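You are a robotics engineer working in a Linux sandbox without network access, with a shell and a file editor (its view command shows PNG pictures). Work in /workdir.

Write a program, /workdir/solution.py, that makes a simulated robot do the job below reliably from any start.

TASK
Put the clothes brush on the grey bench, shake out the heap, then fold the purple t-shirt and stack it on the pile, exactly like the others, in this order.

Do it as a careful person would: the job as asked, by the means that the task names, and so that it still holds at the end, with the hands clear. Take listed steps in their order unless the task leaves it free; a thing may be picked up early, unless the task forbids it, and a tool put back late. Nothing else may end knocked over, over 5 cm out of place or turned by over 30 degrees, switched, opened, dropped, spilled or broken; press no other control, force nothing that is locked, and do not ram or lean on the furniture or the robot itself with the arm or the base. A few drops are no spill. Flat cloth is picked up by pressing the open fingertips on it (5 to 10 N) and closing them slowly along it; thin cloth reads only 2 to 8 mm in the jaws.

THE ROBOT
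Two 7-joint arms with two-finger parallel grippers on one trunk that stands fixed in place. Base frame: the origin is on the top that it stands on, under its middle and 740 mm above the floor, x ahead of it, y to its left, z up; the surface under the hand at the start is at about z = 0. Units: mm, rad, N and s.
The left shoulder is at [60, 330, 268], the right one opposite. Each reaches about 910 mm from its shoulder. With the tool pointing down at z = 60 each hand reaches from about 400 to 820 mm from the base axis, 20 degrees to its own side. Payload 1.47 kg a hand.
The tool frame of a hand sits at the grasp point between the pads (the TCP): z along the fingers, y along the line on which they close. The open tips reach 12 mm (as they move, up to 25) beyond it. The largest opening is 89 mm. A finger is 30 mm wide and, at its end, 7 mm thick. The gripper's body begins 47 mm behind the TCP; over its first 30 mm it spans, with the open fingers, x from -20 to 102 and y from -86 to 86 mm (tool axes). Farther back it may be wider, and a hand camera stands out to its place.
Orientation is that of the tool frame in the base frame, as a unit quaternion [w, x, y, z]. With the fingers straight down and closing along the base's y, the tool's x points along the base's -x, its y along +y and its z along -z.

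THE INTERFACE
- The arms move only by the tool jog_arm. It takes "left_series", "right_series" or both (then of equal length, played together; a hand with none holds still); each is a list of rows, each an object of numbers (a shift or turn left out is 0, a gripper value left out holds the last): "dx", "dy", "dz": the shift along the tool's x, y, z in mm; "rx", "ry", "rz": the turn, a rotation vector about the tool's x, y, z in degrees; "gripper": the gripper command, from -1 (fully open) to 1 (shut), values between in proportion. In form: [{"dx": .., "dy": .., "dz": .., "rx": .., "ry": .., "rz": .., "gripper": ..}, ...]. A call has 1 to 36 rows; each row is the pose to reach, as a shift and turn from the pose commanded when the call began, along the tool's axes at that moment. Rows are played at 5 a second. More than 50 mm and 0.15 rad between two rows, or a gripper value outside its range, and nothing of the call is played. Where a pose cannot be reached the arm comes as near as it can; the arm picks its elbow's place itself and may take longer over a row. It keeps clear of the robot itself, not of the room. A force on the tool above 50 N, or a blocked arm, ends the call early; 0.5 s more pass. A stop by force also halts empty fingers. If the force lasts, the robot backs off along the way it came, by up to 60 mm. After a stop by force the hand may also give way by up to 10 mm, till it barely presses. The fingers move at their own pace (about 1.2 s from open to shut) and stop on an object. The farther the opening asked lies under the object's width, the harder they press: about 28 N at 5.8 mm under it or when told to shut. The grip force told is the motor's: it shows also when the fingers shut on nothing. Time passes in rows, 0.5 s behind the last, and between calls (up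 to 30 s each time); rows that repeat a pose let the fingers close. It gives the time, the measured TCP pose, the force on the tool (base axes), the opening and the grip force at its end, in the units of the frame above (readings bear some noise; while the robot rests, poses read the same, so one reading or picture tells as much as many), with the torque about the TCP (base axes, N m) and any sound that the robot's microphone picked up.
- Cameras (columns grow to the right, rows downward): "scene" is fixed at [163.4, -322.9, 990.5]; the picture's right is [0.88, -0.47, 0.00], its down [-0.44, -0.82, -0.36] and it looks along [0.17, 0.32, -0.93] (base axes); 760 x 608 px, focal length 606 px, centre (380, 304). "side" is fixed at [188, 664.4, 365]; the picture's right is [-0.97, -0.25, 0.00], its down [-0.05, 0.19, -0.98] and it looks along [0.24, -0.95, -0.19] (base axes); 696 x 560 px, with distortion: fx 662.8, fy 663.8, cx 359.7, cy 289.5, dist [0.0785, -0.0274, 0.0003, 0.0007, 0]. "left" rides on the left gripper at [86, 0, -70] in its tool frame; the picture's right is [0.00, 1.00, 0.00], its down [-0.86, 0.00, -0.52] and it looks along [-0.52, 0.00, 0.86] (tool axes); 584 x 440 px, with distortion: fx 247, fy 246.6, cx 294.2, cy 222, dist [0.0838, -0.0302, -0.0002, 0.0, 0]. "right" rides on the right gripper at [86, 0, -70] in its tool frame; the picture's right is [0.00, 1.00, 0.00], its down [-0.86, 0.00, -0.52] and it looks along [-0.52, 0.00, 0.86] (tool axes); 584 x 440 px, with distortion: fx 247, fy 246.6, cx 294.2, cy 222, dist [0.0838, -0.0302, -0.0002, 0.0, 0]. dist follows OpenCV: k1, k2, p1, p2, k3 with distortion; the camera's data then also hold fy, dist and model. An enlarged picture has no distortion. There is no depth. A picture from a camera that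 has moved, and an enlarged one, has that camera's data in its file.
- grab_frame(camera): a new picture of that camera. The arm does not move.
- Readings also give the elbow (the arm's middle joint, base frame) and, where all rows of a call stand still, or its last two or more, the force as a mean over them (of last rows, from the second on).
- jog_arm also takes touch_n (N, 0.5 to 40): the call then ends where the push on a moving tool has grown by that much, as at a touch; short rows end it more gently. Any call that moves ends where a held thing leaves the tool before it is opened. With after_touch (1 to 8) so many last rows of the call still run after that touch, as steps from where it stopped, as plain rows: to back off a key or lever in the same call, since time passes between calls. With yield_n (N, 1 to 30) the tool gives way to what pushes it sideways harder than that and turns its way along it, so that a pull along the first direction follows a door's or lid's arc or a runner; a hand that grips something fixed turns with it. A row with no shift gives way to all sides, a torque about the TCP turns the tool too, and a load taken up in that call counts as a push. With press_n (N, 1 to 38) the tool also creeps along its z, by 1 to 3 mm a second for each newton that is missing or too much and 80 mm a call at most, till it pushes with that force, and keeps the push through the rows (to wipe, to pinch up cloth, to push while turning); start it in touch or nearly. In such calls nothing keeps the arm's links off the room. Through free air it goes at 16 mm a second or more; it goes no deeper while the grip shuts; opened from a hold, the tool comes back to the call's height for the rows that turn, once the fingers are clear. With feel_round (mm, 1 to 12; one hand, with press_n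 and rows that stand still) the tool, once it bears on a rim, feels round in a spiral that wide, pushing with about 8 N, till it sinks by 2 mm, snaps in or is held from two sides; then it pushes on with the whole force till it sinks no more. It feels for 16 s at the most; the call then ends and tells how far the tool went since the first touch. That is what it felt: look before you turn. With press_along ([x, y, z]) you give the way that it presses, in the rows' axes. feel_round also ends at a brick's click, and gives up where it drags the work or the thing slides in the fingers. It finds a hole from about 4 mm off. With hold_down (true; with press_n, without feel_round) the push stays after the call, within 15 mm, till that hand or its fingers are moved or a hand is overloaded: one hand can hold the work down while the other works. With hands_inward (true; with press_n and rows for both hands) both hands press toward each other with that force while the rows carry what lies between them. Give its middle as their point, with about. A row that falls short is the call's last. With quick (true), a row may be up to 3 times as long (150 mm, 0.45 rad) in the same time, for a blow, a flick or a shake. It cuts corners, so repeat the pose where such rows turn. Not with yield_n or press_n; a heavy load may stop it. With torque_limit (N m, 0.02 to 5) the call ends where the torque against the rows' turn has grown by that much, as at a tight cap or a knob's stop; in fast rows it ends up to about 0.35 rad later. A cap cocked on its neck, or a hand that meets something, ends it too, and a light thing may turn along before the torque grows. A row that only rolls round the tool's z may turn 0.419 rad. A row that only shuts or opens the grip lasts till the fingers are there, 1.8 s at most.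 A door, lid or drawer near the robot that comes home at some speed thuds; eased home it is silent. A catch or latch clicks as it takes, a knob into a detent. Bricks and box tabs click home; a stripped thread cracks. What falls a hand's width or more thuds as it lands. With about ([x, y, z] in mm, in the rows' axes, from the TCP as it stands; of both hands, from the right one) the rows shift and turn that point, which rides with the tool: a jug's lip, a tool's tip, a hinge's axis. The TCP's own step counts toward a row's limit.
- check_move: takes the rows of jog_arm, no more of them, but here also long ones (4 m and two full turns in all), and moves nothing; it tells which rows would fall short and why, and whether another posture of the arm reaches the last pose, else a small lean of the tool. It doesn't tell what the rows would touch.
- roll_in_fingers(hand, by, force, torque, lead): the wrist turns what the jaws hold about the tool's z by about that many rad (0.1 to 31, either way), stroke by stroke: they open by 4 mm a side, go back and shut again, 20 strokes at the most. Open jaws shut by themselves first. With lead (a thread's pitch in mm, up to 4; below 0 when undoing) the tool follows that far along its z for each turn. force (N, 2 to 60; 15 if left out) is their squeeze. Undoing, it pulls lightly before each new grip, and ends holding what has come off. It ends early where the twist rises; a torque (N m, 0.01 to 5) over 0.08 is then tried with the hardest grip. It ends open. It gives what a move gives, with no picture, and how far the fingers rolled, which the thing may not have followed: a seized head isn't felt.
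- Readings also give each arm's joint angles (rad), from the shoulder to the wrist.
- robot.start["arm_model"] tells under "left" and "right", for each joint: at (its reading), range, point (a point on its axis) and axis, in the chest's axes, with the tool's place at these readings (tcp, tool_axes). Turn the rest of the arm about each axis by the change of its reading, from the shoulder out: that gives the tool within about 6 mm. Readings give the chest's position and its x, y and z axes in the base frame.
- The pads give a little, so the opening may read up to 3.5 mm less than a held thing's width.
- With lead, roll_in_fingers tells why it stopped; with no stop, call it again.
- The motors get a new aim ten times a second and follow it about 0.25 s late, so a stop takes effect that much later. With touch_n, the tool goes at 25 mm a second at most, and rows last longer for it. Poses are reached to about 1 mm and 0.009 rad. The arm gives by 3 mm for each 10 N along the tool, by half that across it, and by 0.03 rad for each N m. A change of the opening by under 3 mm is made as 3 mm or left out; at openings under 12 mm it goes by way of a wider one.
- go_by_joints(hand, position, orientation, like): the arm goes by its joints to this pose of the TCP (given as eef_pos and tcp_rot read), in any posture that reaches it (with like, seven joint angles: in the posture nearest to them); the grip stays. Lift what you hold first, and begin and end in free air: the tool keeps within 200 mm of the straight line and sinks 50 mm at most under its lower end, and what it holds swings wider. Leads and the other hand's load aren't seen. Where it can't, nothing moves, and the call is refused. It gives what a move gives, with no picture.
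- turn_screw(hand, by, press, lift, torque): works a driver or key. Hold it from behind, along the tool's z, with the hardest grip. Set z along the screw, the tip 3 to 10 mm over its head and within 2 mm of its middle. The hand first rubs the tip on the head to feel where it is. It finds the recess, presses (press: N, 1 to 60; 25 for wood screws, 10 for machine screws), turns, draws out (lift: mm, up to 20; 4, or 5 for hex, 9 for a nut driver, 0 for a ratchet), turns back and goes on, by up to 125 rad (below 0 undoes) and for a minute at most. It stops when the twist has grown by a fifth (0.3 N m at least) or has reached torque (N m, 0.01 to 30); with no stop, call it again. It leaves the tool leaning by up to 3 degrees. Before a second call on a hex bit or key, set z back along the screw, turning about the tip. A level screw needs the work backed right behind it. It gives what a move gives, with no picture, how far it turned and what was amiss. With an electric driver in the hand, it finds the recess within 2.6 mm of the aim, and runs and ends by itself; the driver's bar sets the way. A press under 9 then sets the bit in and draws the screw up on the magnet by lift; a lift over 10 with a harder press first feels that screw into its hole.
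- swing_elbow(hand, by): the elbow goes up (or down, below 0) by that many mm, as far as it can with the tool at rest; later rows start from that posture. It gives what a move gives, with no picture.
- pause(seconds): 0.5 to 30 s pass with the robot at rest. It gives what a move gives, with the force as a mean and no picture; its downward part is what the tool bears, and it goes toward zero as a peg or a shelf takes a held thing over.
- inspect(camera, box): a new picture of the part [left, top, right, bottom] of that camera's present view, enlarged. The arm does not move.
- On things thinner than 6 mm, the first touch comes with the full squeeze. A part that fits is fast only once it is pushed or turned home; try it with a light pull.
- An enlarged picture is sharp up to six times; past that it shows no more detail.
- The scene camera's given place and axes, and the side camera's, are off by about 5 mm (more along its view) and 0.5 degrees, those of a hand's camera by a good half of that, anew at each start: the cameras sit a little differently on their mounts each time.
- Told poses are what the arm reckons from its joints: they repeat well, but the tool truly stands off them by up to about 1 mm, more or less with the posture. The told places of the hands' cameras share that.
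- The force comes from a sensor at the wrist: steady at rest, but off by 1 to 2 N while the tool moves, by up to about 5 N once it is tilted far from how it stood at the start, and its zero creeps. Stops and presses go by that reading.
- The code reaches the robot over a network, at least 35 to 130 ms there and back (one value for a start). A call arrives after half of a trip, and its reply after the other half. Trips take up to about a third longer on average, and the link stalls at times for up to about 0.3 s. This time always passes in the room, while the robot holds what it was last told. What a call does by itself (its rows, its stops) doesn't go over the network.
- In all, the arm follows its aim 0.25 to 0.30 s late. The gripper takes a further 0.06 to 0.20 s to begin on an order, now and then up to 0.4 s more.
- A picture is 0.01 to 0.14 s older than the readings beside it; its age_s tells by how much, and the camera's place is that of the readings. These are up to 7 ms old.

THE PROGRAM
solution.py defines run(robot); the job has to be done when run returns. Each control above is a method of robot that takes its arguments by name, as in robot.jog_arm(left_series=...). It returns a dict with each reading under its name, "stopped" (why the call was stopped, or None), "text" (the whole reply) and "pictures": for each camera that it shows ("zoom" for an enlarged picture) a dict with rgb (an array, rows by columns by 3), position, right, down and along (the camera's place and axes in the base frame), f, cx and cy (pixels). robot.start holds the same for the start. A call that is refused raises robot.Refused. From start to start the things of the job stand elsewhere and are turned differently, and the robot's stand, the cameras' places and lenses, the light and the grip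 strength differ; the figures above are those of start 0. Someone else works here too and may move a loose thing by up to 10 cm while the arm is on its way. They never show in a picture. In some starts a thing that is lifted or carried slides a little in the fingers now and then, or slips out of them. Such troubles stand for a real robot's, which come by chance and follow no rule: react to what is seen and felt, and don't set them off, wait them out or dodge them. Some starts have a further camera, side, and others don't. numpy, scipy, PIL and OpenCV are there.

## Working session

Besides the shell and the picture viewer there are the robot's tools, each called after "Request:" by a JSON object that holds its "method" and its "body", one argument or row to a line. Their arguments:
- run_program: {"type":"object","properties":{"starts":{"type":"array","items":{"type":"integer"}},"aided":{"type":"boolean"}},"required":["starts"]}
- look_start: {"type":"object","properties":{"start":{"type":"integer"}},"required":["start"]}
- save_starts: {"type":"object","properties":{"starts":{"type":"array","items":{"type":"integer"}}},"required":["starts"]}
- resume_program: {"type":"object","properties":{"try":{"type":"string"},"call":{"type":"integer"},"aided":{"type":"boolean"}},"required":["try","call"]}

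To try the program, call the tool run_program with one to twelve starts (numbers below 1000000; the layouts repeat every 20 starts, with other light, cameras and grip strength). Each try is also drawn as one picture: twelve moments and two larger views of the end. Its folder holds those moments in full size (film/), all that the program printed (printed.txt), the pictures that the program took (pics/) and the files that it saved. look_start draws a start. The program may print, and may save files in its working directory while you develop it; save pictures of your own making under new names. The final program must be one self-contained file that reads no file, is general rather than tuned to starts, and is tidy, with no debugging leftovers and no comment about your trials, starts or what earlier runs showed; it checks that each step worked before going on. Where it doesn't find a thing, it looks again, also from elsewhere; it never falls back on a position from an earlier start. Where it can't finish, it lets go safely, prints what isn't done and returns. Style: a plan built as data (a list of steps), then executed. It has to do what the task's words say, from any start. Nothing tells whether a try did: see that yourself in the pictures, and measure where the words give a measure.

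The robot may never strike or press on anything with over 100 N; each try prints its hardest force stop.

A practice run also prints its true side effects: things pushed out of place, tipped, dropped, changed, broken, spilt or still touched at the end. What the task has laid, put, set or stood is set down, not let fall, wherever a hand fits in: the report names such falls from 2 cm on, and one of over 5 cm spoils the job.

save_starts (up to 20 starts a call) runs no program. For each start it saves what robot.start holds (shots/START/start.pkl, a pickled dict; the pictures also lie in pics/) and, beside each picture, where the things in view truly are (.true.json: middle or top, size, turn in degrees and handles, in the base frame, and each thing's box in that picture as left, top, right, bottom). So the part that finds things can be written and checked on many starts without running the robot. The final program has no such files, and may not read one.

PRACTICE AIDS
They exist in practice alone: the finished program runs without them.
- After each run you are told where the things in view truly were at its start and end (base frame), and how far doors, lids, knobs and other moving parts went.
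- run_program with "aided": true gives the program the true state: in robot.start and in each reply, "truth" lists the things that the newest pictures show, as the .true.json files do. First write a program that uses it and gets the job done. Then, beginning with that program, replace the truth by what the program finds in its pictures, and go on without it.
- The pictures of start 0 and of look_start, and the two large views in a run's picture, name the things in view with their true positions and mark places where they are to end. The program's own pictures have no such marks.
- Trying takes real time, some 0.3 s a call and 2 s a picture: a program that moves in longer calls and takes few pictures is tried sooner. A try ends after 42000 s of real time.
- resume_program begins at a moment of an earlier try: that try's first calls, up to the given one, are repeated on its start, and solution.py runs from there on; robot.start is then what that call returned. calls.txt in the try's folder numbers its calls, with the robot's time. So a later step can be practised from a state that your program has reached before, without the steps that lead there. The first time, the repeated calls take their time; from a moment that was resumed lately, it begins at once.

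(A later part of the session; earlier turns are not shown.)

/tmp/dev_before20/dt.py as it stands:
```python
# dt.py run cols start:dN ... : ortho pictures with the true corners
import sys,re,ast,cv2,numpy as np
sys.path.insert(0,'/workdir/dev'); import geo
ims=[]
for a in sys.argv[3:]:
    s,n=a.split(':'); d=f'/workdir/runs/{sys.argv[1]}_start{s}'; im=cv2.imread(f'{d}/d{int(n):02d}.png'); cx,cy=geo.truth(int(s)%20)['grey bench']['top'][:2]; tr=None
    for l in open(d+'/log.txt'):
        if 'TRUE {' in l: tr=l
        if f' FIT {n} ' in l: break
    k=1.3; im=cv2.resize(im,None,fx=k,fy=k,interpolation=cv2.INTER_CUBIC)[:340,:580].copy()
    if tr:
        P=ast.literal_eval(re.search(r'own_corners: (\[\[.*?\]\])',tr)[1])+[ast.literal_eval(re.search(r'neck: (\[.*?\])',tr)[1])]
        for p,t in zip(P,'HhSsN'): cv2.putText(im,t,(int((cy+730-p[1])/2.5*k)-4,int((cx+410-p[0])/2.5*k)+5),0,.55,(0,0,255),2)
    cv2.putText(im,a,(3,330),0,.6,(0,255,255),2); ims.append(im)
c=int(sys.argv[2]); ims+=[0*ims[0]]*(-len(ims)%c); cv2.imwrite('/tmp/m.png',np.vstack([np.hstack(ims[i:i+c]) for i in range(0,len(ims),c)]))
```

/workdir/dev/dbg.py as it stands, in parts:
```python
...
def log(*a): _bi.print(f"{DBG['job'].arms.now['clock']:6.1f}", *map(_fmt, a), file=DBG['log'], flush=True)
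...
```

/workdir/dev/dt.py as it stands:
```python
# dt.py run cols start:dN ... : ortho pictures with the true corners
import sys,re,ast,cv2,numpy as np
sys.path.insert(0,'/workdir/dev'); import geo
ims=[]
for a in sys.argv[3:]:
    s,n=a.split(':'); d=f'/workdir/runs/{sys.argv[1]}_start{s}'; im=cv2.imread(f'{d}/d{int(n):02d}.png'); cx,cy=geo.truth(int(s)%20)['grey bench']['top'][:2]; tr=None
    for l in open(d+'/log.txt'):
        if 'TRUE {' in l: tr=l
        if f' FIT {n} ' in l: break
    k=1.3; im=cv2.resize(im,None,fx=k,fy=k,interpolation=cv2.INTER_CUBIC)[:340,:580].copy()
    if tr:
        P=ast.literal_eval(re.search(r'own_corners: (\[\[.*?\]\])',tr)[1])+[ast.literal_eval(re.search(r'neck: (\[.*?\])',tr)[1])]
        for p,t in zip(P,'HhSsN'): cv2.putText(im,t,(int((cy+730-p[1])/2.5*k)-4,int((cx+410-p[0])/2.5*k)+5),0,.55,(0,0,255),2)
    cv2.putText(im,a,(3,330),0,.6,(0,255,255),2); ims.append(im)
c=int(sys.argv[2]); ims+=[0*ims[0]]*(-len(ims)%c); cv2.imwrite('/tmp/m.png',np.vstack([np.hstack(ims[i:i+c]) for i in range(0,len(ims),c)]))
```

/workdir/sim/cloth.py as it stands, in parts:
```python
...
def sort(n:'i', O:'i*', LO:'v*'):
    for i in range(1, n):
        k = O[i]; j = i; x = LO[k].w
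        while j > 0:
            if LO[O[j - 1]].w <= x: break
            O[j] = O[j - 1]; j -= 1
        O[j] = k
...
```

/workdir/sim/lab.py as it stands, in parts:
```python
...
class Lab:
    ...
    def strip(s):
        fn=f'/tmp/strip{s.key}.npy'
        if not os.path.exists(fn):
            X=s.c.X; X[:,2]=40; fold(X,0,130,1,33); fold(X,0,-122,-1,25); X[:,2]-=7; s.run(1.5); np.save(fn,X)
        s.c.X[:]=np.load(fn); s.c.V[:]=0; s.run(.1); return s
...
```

```bash
cd /workdir; for r in 019 020 028 029 030; do echo $r; grep -h "press_n\|TRUE {" runs/${r}_start68/log.txt | sed -e 's/ e\[.*//' -e 's/centre: \[[^]]*\], //' -e 's/lies_open: ...., *//' | cut -c1-230 | grep -A1 -B1 press_n | grep -v '^--' | head -14; done
```

```text
019
 447.7 TRUE {corners: [[-199.0, 128.0], [-186.0, -159.0], [106.0, -147.0], [83.0, 127.0]], top_z: 110.0, own_corners: [[82.0, 63.0], [95.0, -57.0], [16.0, 44.0], [22.0, -3.0]], lies_open: 0.2, neck: [22.0, -5.0]}
 455.5   jog 24 {press_n: 3}  | r [554, -237, 42, 10, 0] gap 80.0 g0.0 F[-0.3, 0.6, 0.1]
 458.2 TRUE {corners: [[-199.0, 128.0], [-186.0, -159.0], [145.0, -130.0], [84.0, 128.0]], top_z: 105.0, own_corners: [[82.0, 63.0], [98.0, -54.0], [22.0, 44.0], [23.0, -2.0]], lies_open: 0.3, neck: [114.0, -6.0]}
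 466.7   jog 19 {press_n: 3}  | r [537, -159, 41, 10, 0] gap 80.3 g1.2 F[-2.3, 0.0, 2.5]
 469.4 TRUE {corners: [[-197.0, 127.0], [-185.0, -159.0], [145.0, -131.0], [126.0, 105.0]], top_z: 80.0, own_corners: [[83.0, 62.0], [98.0, -54.0], [23.0, 44.0], [23.0, -2.0]], lies_open: 0.3, neck: [155.0, 3.0]}
 476.3   jog 19 {press_n: 3}  | r [564, -307, 44, 11, 0] gap 80.0 g0.7 F[-1.4, 0.6, 0.2]
 479.0 TRUE {corners: [[-194.0, 116.0], [-157.0, -160.0], [178.0, -115.0], [127.0, 105.0]], top_z: 89.0, own_corners: [[83.0, 62.0], [101.0, -53.0], [28.0, 41.0], [24.0, -2.0]], lies_open: 0.3, neck: [158.0, 7.0]}
020
 447.6 TRUE {corners: [[-199.0, 128.0], [-186.0, -159.0], [106.0, -147.0], [83.0, 126.0]], top_z: 109.0, own_corners: [[82.0, 64.0], [95.0, -57.0], [16.0, 44.0], [22.0, -3.0]], lies_open: 0.2, neck: [21.0, -4.0]}
 453.9   jog 18 {press_n: 3}  | r [532, -170, 53, 10, 0] gap 59.5 g0.0 F[-1.3, 0.0, 0.6]
 457.2 TRUE {corners: [[-177.0, 125.0], [-170.0, -155.0], [139.0, -121.0], [142.0, 116.0]], top_z: 106.0, own_corners: [[85.0, 65.0], [98.0, -58.0], [31.0, 42.0], [45.0, 1.0]], lies_open: 0.3, neck: [129.0, 19.0]}
 462.4   jog 8 {press_n: 3}  | r [531, -163, 53, 10, 0] gap 60.5 g0.3 F[-0.3, 0.6, 0.2]
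 465.1 TRUE {corners: [[-177.0, 125.0], [-170.0, -154.0], [139.0, -121.0], [146.0, 127.0]], top_z: 105.0, own_corners: [[85.0, 65.0], [98.0, -58.0], [31.0, 42.0], [45.0, 1.0]], lies_open: 0.3, neck: [150.0, 28.0]}
 469.4   jog 8 {press_n: 3}  | r [530, -165, 51, 11, 0] gap 60.5 g0.2 F[-1.3, -0.2, 1.3]
 473.1 TRUE {corners: [[-177.0, 125.0], [-170.0, -154.0], [139.0, -121.0], [149.0, 130.0]], top_z: 105.0, own_corners: [[85.0, 65.0], [98.0, -58.0], [32.0, 42.0], [45.0, 1.0]], lies_open: 0.3, neck: [150.0, 27.0]}
028
 462.9 TRUE {corners: [[-198.0, 127.0], [-186.0, -159.0], [142.0, -130.0], [148.0, 104.0]], top_z: 83.0, own_corners: [[81.0, 62.0], [98.0, -57.0], [18.0, 44.0], [22.0, -3.0]], lies_open: 0.3, neck: [143.0, 3.0]}
 468.4   jog 10 {press_n: 3}  | r [551, -142, 52, 31, 0] gap 40.0 g0.4 F[-2.2, -0.2, 2.0]
 471.9 TRUE {corners: [[-192.0, 127.0], [-171.0, -152.0], [141.0, -135.0], [168.0, 110.0]], top_z: 95.0, own_corners: [[84.0, 63.0], [98.0, -58.0], [30.0, 45.0], [24.0, -2.0]], lies_open: 0.3, neck: [153.0, -8.0]}
 479.1   jog 10 {press_n: 3}  | r [586, -329, 51, -10, 0] gap 40.3 g0.6 F[-1.8, -0.2, 1.9]
 481.9 TRUE {corners: [[-192.0, 127.0], [-173.0, -156.0], [162.0, -123.0], [168.0, 110.0]], top_z: 84.0, own_corners: [[84.0, 63.0], [99.0, -58.0], [30.0, 45.0], [24.0, -2.0]], lies_open: 0.3, neck: [154.0, -7.0]}
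 487.2   jog 9 {press_n: 3}  | r [282, -289, 48, 10, -6] gap 80.0 g0.8 F[1.7, 1.1, 0.3]
 490.3 TRUE {corners: [[-195.0, 127.0], [-179.0, -159.0], [147.0, -138.0], [160.0, 102.0]], top_z: 81.0, own_corners: [[83.0, 62.0], [99.0, -60.0], [27.0, 45.0], [24.0, -2.0]], lies_open: 0.3, neck: [154.0, -5.0]}
029
 458.7 TRUE {corners: [[-199.0, 128.0], [-186.0, -159.0], [140.0, -131.0], [130.0, 127.0]], top_z: 85.0, own_corners: [[80.0, 64.0], [97.0, -58.0], [18.0, 45.0], [22.0, -3.0]], lies_open: 0.3, neck: [143.0, 22.0]}
 464.1   jog 10 {press_n: 3}  | r [547, -142, 49, 30, 0] gap 40.0 g0.8 F[-1.5, -0.1, 2.9]
 467.6 TRUE {corners: [[-199.0, 128.0], [-186.0, -159.0], [141.0, -132.0], [138.0, 132.0]], top_z: 83.0, own_corners: [[80.0, 64.0], [97.0, -58.0], [18.0, 45.0], [22.0, -3.0]], lies_open: 0.3, neck: [145.0, 19.0]}
 470.6 TRUE {corners: [[-199.0, 128.0], [-186.0, -159.0], [141.0, -132.0], [138.0, 132.0]], top_z: 83.0, own_corners: [[80.0, 64.0], [97.0, -58.0], [18.0, 45.0], [22.0, -3.0]], lies_open: 0.3, neck: [145.0, 19.0]}
 475.9   jog 9 {press_n: 3}  | r [583, -330, 51, -10, 0] gap 40.0 g0.0 F[-0.1, 1.0, 0.1]
 478.7 TRUE {corners: [[-199.0, 128.0], [-185.0, -159.0], [145.0, -132.0], [138.0, 132.0]], top_z: 80.0, own_corners: [[80.0, 64.0], [97.0, -58.0], [18.0, 45.0], [22.0, -3.0]], lies_open: 0.3, neck: [146.0, 20.0]}
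 480.7 TRUE {corners: [[-199.0, 128.0], [-185.0, -159.0], [145.0, -132.0], [138.0, 132.0]], top_z: 80.0, own_corners: [[80.0, 64.0], [97.0, -58.0], [18.0, 45.0], [22.0, -3.0]], lies_open: 0.3, neck: [146.0, 20.0]}
 487.4   jog 9 {press_n: 3}  | r [548, -142, 50, 31, 0] gap 40.3 g0.8 F[-2.9, -0.6, 4.3]
 491.7 TRUE {corners: [[-195.0, 128.0], [-182.0, -157.0], [145.0, -134.0], [148.0, 135.0]], top_z: 83.0, own_corners: [[81.0, 63.0], [98.0, -59.0], [24.0, 46.0], [23.0, -2.0]], lies_open: 0.3, neck: [155.0, 19.0]}
030
 465.5 TRUE {corners: [[-199.0, 128.0], [-186.0, -159.0], [141.0, -130.0], [119.0, 121.0]], top_z: 84.0, own_corners: [[79.0, 63.0], [97.0, -58.0], [18.0, 45.0], [22.0, -3.0]], lies_open: 0.3, neck: [143.0, 18.0]}
 471.4   jog 10 {press_n: 3}  | r [548, -141, 50, 30, 0] gap 40.0 g0.3 F[-1.1, -0.1, 1.8]
 474.3 TRUE {corners: [[-198.0, 127.0], [-185.0, -159.0], [141.0, -133.0], [141.0, 117.0]], top_z: 82.0, own_corners: [[81.0, 62.0], [97.0, -58.0], [20.0, 44.0], [22.0, -3.0]], lies_open: 0.3, neck: [147.0, 14.0]}
 476.3 TRUE {corners: [[-198.0, 127.0], [-185.0, -159.0], [141.0, -133.0], [141.0, 117.0]], top_z: 82.0, own_corners: [[81.0, 62.0], [97.0, -58.0], [20.0, 44.0], [22.0, -3.0]], lies_open: 0.3, neck: [147.0, 14.0]}
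 481.6   jog 8 {press_n: 3}  | r [548, -143, 50, 31, 0] gap 40.0 g0.3 F[-1.7, 0.0, 1.5]
 484.4 TRUE {corners: [[-195.0, 127.0], [-183.0, -158.0], [140.0, -136.0], [149.0, 103.0]], top_z: 81.0, own_corners: [[82.0, 63.0], [97.0, -58.0], [21.0, 43.0], [22.0, -3.0]], lies_open: 0.3, neck: [147.0, 16.0]}
 486.4 TRUE {corners: [[-195.0, 127.0], [-183.0, -158.0], [140.0, -136.0], [149.0, 103.0]], top_z: 81.0, own_corners: [[82.0, 63.0], [97.0, -58.0], [21.0, 43.0], [22.0, -3.0]], lies_open: 0.3, neck: [147.0, 16.0]}
 493.2   jog 8 {press_n: 3}  | r [583, -329, 51, -10, 0] gap 40.0 g0.1 F[-1.4, 0.4, 1.3]
 496.0 TRUE {corners: [[-195.0, 127.0], [-183.0, -159.0], [144.0, -134.0], [149.0, 103.0]], top_z: 80.0, own_corners: [[82.0, 63.0], [98.0, -59.0], [21.0, 43.0], [22.0, -3.0]], lies_open: 0.3, neck: [147.0, 16.0]}
```

```bash
cd /workdir; cat > /tmp/g2.py <<'EOF'
import sys,re,glob,numpy as np
R=[]
for run in ('017','026','031'):
  for d in sorted(glob.glob(f'/workdir/runs/{run}_start*')):
    step=None; P={}; S={}; prev={}; tp=0
    for l in open(d+'/log.txt'):
        if '=====' in l: step=l.split('=====')[1].split(' real')[0].strip()[:14]
        G={h:(list(map(float,p.split(','))),float(a),float(b),list(map(float,F.split(',')))) for h,p,a,b,F in re.findall(r'\| ([lr]) \[(.*?)\] gap ([\d.]+) g([\d.]+) F\[(.*?)\]',l)}
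        if not G and '> lay_' not in l: continue
        t=float(l.split()[0])
        if 'press_n: 6' in l:
            for h in G: P[h]=(prev[h][0][2],G[h][0][2],G[h][0][4],G[h][1],G[h][2],prev[h][3][2],t-tp,G[h][3][2])
        prev.update(G); tp=t
        if len(G)==2 and max(g[1] for g in G.values())<25: S=G
        if '> lay_toward' in l and 'first' in step:
            for h in 'lr': R.append((h=='r',*P[h],S[h][1]))
R=np.array(R); print(len(R))
for h in (0,1):
    A=R[R[:,0]==h]; print('hand',h,'cols: z0 z1 lean gap g F0 dur F1 gapafter')
    for lo,hi in ((0,3.0),(3,3.35),(3.35,3.9),(3.9,9)):
        B=A[(A[:,-1]>lo)&(A[:,-1]<=hi)]
        if len(B): print(' ',lo,hi,len(B),B[:,1:].mean(0).round(1), 'dz',np.sort(B[:,1]-B[:,2]).astype(int).tolist())
    for dz in range(1,8):
        B=A[A[:,1]-A[:,2]==dz]
        if len(B): print('  dz',dz,len(B),'weak',(B[:,5]<12).mean().round(2),'after',B[:,-1].mean().round(2))
EOF
python3 /tmp/g2.py
```

```text
162
hand 0 cols: z0 z1 lean gap g F0 dur F1 gapafter
  3 3.35 2 [ 9.   5.5  0.   3.6 17.6  0.5  7.6  5.8  3.2] dz [3, 4]
  3.35 3.9 34 [ 8.9  5.3  0.2  3.7 26.1  0.   6.9  6.2  3.6] dz [2, 2, 3, 3, 3, 3, 3, 3, 3, 3, 3, 3, 3, 3, 3, 4, 4, 4, 4, 4, 4, 4, 4, 4, 4, 4, 4, 4, 4, 4, 4, 5, 5, 5]
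  3.9 9 45 [ 9.1  5.4  0.1  4.4 19.4 -0.1  7.6  6.   4.3] dz [1, 2, 2, 2, 2, 2, 3, 3, 3, 3, 3, 3, 3, 3, 3, 3, 3, 4, 4, 4, 4, 4, 4, 4, 4, 4, 4, 4, 4, 4, 4, 4, 4, 4, 5, 5, 5, 5, 5, 5, 5, 5, 5, 5, 6]
  dz 1 1 weak 0.0 after 4.8
  dz 2 7 weak 0.14 after 4.37
  dz 3 25 weak 0.2 after 3.92
  dz 4 34 weak 0.21 after 3.97
  dz 5 13 weak 0.23 after 4.02
  dz 6 1 weak 1.0 after 4.0
hand 1 cols: z0 z1 lean gap g F0 dur F1 gapafter
  0 3.0 2 [10.   6.5  4.5  3.6  9.  -0.   9.3  5.9  2.8] dz [2, 5]
  3 3.35 1 [ 8.   5.   1.   3.5 27.7 -0.2  5.7  7.4  3.2] dz [3]
  3.35 3.9 33 [ 9.4  5.5  0.4  3.7 24.1  0.   7.1  6.1  3.6] dz [3, 3, 3, 3, 3, 3, 3, 3, 3, 3, 3, 3, 4, 4, 4, 4, 4, 4, 4, 4, 4, 4, 4, 4, 4, 4, 4, 5, 5, 5, 5, 7, 7]
  3.9 9 45 [ 8.8  5.7  0.3  4.4 18.   0.1  7.3  6.1  4.3] dz [0, 1, 1, 1, 2, 2, 2, 2, 2, 2, 2, 2, 2, 2, 2, 3, 3, 3, 3, 3, 3, 3, 3, 3, 3, 3, 3, 4, 4, 4, 4, 4, 4, 4, 4, 4, 4, 4, 4, 4, 4, 5, 5, 5, 6]
  dz 1 3 weak 0.33 after 4.53
  dz 2 12 weak 0.5 after 4.21
  dz 3 25 weak 0.28 after 3.86
  dz 4 29 weak 0.31 after 3.87
  dz 5 8 weak 0.25 after 3.65
  dz 6 1 weak 0.0 after 4.4
  dz 7 2 weak 0.0 after 3.5
```

```bash
cd /workdir; python3 dev/gaps.py 017 | cut -c5-; grep -h -A12 "no corners" runs/031_start106/log.txt | grep "> pinch"; grep -h " FIT " runs/031_start106/log.txt | cut -c1-200; python3 dev/dt.py 031 4 106:9 106:14 106:19 106:61 106:66 106:71 106:76 119:7 119:9 119:12 119:15 108:9 110:9 110:20 110:23 109:49
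```

```text
60 spread the shi d9   lx1 4.1/28.0>3.5   rx1 3.5/28.0>3.5   w 575.6   879 [[52, -174], [627, -213]] F E
60 fold the first d11  lx1 3.5/27.9>3.5   rx1 4.1/28.0>4.1   w 622.6   827 [[30, -142], [653, -146]] T E
60 fold the first d13  lx1 3.5/27.5>3.2*  rx1 4.3/27.9>4.1   w 612.8   918 [[37, -163], [649, -138]] F E
61 spread the shi d45  lx1 4.3/ 5.9>4.3   rx2 4.1/27.9>3.5   w 527.9   546 [[99, -171], [626, -207]] T E
61 fold the first d48  lx1 3.5/27.7>3.5   rx1 4.3/ 7.4>4.1   w 617.7   953 [[28, -132], [646, -138]] F E
63 spread the shi d39  lx1 4.4/27.8>3.9   rx1 3.9/27.9>3.7   w 543.8   422 [[126, -205], [668, -165]] F E
63 fold the first d42  lx1 3.9/28.3>3.7   rx1 5.3/28.3>4.8   w 603.3   863 [[46, -144], [650, -144]] T E
63 fold the first d45  lx1 3.7/28.4>3.7   rx1 3.9/28.3>3.9   w 618.1   977 [[29, -138], [647, -148]] F E
64 spread the shi d39  lx1 5.6/17.1>4.4   rx1 5.2/27.9>4.8   w 531.9   556 [[67, -182], [599, -202]] F E
64 fold the first d42  lx1 4.0/28.0>4.0   rx1 4.0/28.7>3.6   w 622.2   947 [[34, -129], [656, -117]] F E
64 fold the first d46  lx1 3.6/27.8>3.6   rx1 4.4/ 9.2>4.0   w 617.1   883 [[35, -127], [652, -146]] F E
65 spread the shi d13  lx1 3.6/27.8>3.2*  rx1 4.8/28.3>4.8   w 576.6   399 [[59, -184], [636, -188]] T -
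65 spread the shi d17  lx1 4.4/27.8>4.0   rx1 6.5/13.1>6.1   w 590.0   848 [[64, -190], [654, -188]] T E
65 fold the first d20  lx1 4.4/10.3>4.0   rx1 4.4/ 7.7>4.4   w 622.3   928 [[29, -129], [651, -126]] F E
66 spread the shi d17  lx1 3.6/27.4>3.6   rx1 3.6/28.2>3.6   w 606.8   846 [[59, -182], [666, -169]] F E
66 fold the first d20  lx1 4.0/28.1>4.0   rx1 3.6/28.2>3.6   w 604.2   926 [[38, -120], [641, -144]] T E
66 fold the first d23  lx1 4.0/10.8>4.0   rx1 4.4/ 9.7>4.0   w 607.9   894 [[34, -141], [641, -143]] F E
66 fold the first d26  lx1 4.8/ 7.9>4.8   rx1 3.6/28.0>3.6   w 606.2   871 [[38, -126], [644, -142]] T E
66 fold the first d29  lx1 3.6/27.7>3.2*  rx1 4.0/27.8>4.0   w 603.4   838 [[34, -125], [638, -139]] F E
68 spread the shi d13  lx1 3.5/22.8>3.2*  rx1 3.5/23.0>3.5   w 584.0   855 [[58, -189], [641, -227]] F E
68 fold the first d16  lx1 4.0/23.2>3.5   rx1 4.0/23.1>3.5   w 611.2   983 [[36, -144], [647, -159]] T E
68 fold the first d19  lx1 4.0/ 8.7>4.0   rx1 4.0/22.9>3.5   w 613.7   964 [[35, -151], [649, -150]] F E
70 spread the shi d12  lx1 4.0/25.1>3.6   rx1 6.1/12.7>4.4   w 552.3   614 [[69, -183], [622, -190]] F E
70 fold the first d15  lx1 4.4/24.7>4.4   rx1 4.8/ 7.7>4.0   w 609.3   896 [[38, -135], [647, -162]] T E
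70 fold the first d18  lx1 4.0/24.8>3.6   rx1 4.4/ 7.8>4.0   w 611.8   870 [[30, -141], [641, -155]] F E
70 fold the first d21  lx1 4.8/ 7.2>4.4   rx1 3.6/24.8>3.6   w 613.1   807 [[37, -140], [650, -145]] T E
70 fold the first d24  lx1 3.6/24.8>3.2*  rx1 4.0/25.5>3.6   w 615.3   918 [[32, -158], [647, -150]] F E
70 fold the first d30  lx1 4.0/24.9>4.0   rx1 3.6/25.0>3.6   w 612.1   855 [[36, -133], [648, -151]] T E
70 fold the first d33  lx1 3.6/24.7>3.6   rx1 3.6/24.9>3.6   w 609.8   907 [[33, -138], [643, -152]] F E
70 fold the first d36  lx1 4.0/24.8>4.0   rx1 4.0/24.8>4.0   w 603.2   789 [[38, -118], [640, -149]] T E
70 fold the first d39  lx1 3.6/25.0>3.6   rx1 4.0/25.5>4.0   w 595.2   798 [[39, -115], [633, -154]] F E
71 spread the shi d13  lx1 5.0/ 4.3>4.7   rx1 3.6/28.2>3.2*  w 588.4   870 [[53, -185], [641, -219]] F E
71 fold the first d16  lx1 4.0/28.2>3.6   rx1 4.0/ 8.6>4.0   w 623.6   871 [[27, -138], [650, -141]] F E
71 fold the first d20  lx1 4.0/ 9.4>3.6   rx1 4.7/ 7.4>4.7   w 623.6   835 [[27, -149], [650, -148]] F E
71 spread the shi d55  lx1 3.6/27.9>3.2*  rx1 4.7/27.8>4.3   w 570.2   691 [[70, -169], [639, -204]] T E
71 fold the first d58  lx1 4.0/28.3>3.6   rx1 4.0/27.9>4.0   w 618.0   881 [[30, -153], [648, -142]] F E
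74 spread the shi d9   lx1 4.0/27.9>4.0   rx1 4.3/ 8.5>4.0   w 583.8   512 [[50, -147], [628, -229]] F E
74 fold the first d11  lx1 5.2/28.2>4.8   rx1 4.0/27.7>3.6   w 612.9   771 [[30, -120], [642, -152]] T E
74 fold the first d14  lx1 4.0/27.7>3.6   rx1 4.0/ 9.7>4.0   w 617.3   992 [[30, -157], [647, -151]] F E
78 spread the shi d13  lx1 4.4/27.9>3.9   rx1 6.9/17.9>5.3   w 541.5   626 [[51, -163], [591, -209]] T E
78 fold the first d16  lx1 4.8/27.5>4.4   rx1 3.7/27.9>3.7   w 611.3   908 [[41, -124], [652, -143]] F E
79 spread the shi d9   lx1 4.0/22.2>3.6   rx1 4.4/ 6.7>3.6   w 574.7   631 [[70, -148], [642, -203]] T E
79 fold the first d11  lx1 4.0/ 9.1>3.6   rx1 3.6/23.4>3.6   w 625.7   852 [[23, -109], [648, -136]] F E
79 fold the first d13  lx1 4.8/23.0>4.0   rx1 3.6/22.7>3.2*  w 612.7   862 [[38, -139], [650, -148]] T E
79 fold the first d15  lx1 4.0/22.8>3.6   rx1 4.0/22.6>3.6   w 608.7   920 [[33, -139], [642, -149]] F E
 256.4 > pinch ({left: ([338.3, 210.8], -17.8)}) 
 346.8 > pinch ({left: ([386.4, -66.2], 44.5)}) 
1063.5 > pinch ({left: ([245.1, 330.1], -7.3)}) 
1146.8 > pinch ({left: ([615.0, -165.0], -59.8)}) 
1235.4 > pinch ({left: ([625.0, -145.0], -47.2)}) 
 238.1 FIT 9 747.0 held [[609.5, 190.7], [56.1, -231.6]] up False ends None ((hem, 1), (hem, -1), (shoulder, 1), (shoulder, -1), (sleeve, 1), (sleeve, -1))
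 329.6 FIT 14 457.0 held [[120.7, 311.7], [493.5, -277.2]] up False ends None ((shoulder, 1), (shoulder, -1), (sleeve, 1), (sleeve, -1))
 428.5 FIT 19 744.5 held [[123.6, 307.1], [619.7, -234.9]] up True ends None ((hem, -1), (shoulder, 1), (shoulder, -1), (sleeve, 1), (sleeve, -1))
 487.7 FIT 22 727.5 held [[87.8, -198.2], [683.4, -181.6]] up True ends [[545.0, 520.0], [534.9, -71.9]] ((hem, 1), (hem, -1), (shoulder, 1), (shoulder, -1))
 534.9 FIT 25 968.4 held [[30.6, -142.1], [655.5, -160.0]] up False ends [[500.0, 500.0], [519.3, -99.7]] ((hem, 1), (hem, -1), (shoulder, 1), (shoulder, -1))
1049.6 FIT 61 993.8 held [[641.4, 201.0], [154.9, -363.4]] up True ends None ((hem, 1), (shoulder, 1), (shoulder, -1), (sleeve, 1), (sleeve, -1))
1133.4 FIT 66 390.4 held [[621.5, -203.0], [70.2, 179.5]] up False ends None ((hem, -1), (shoulder, 1), (shoulder, -1))
1219.3 FIT 71 126.3 held [[616.0, -150.9], [54.7, 253.4]] up False ends None ((hem, -1), (shoulder, 1), (sleeve, 1))
1316.4 FIT 76 609.3 held [[145.0, 339.8], [679.9, -199.7]] up True ends None ((hem, -1), (shoulder, 1), (shoulder, -1), (sleeve, 1), (sleeve, -1))
```

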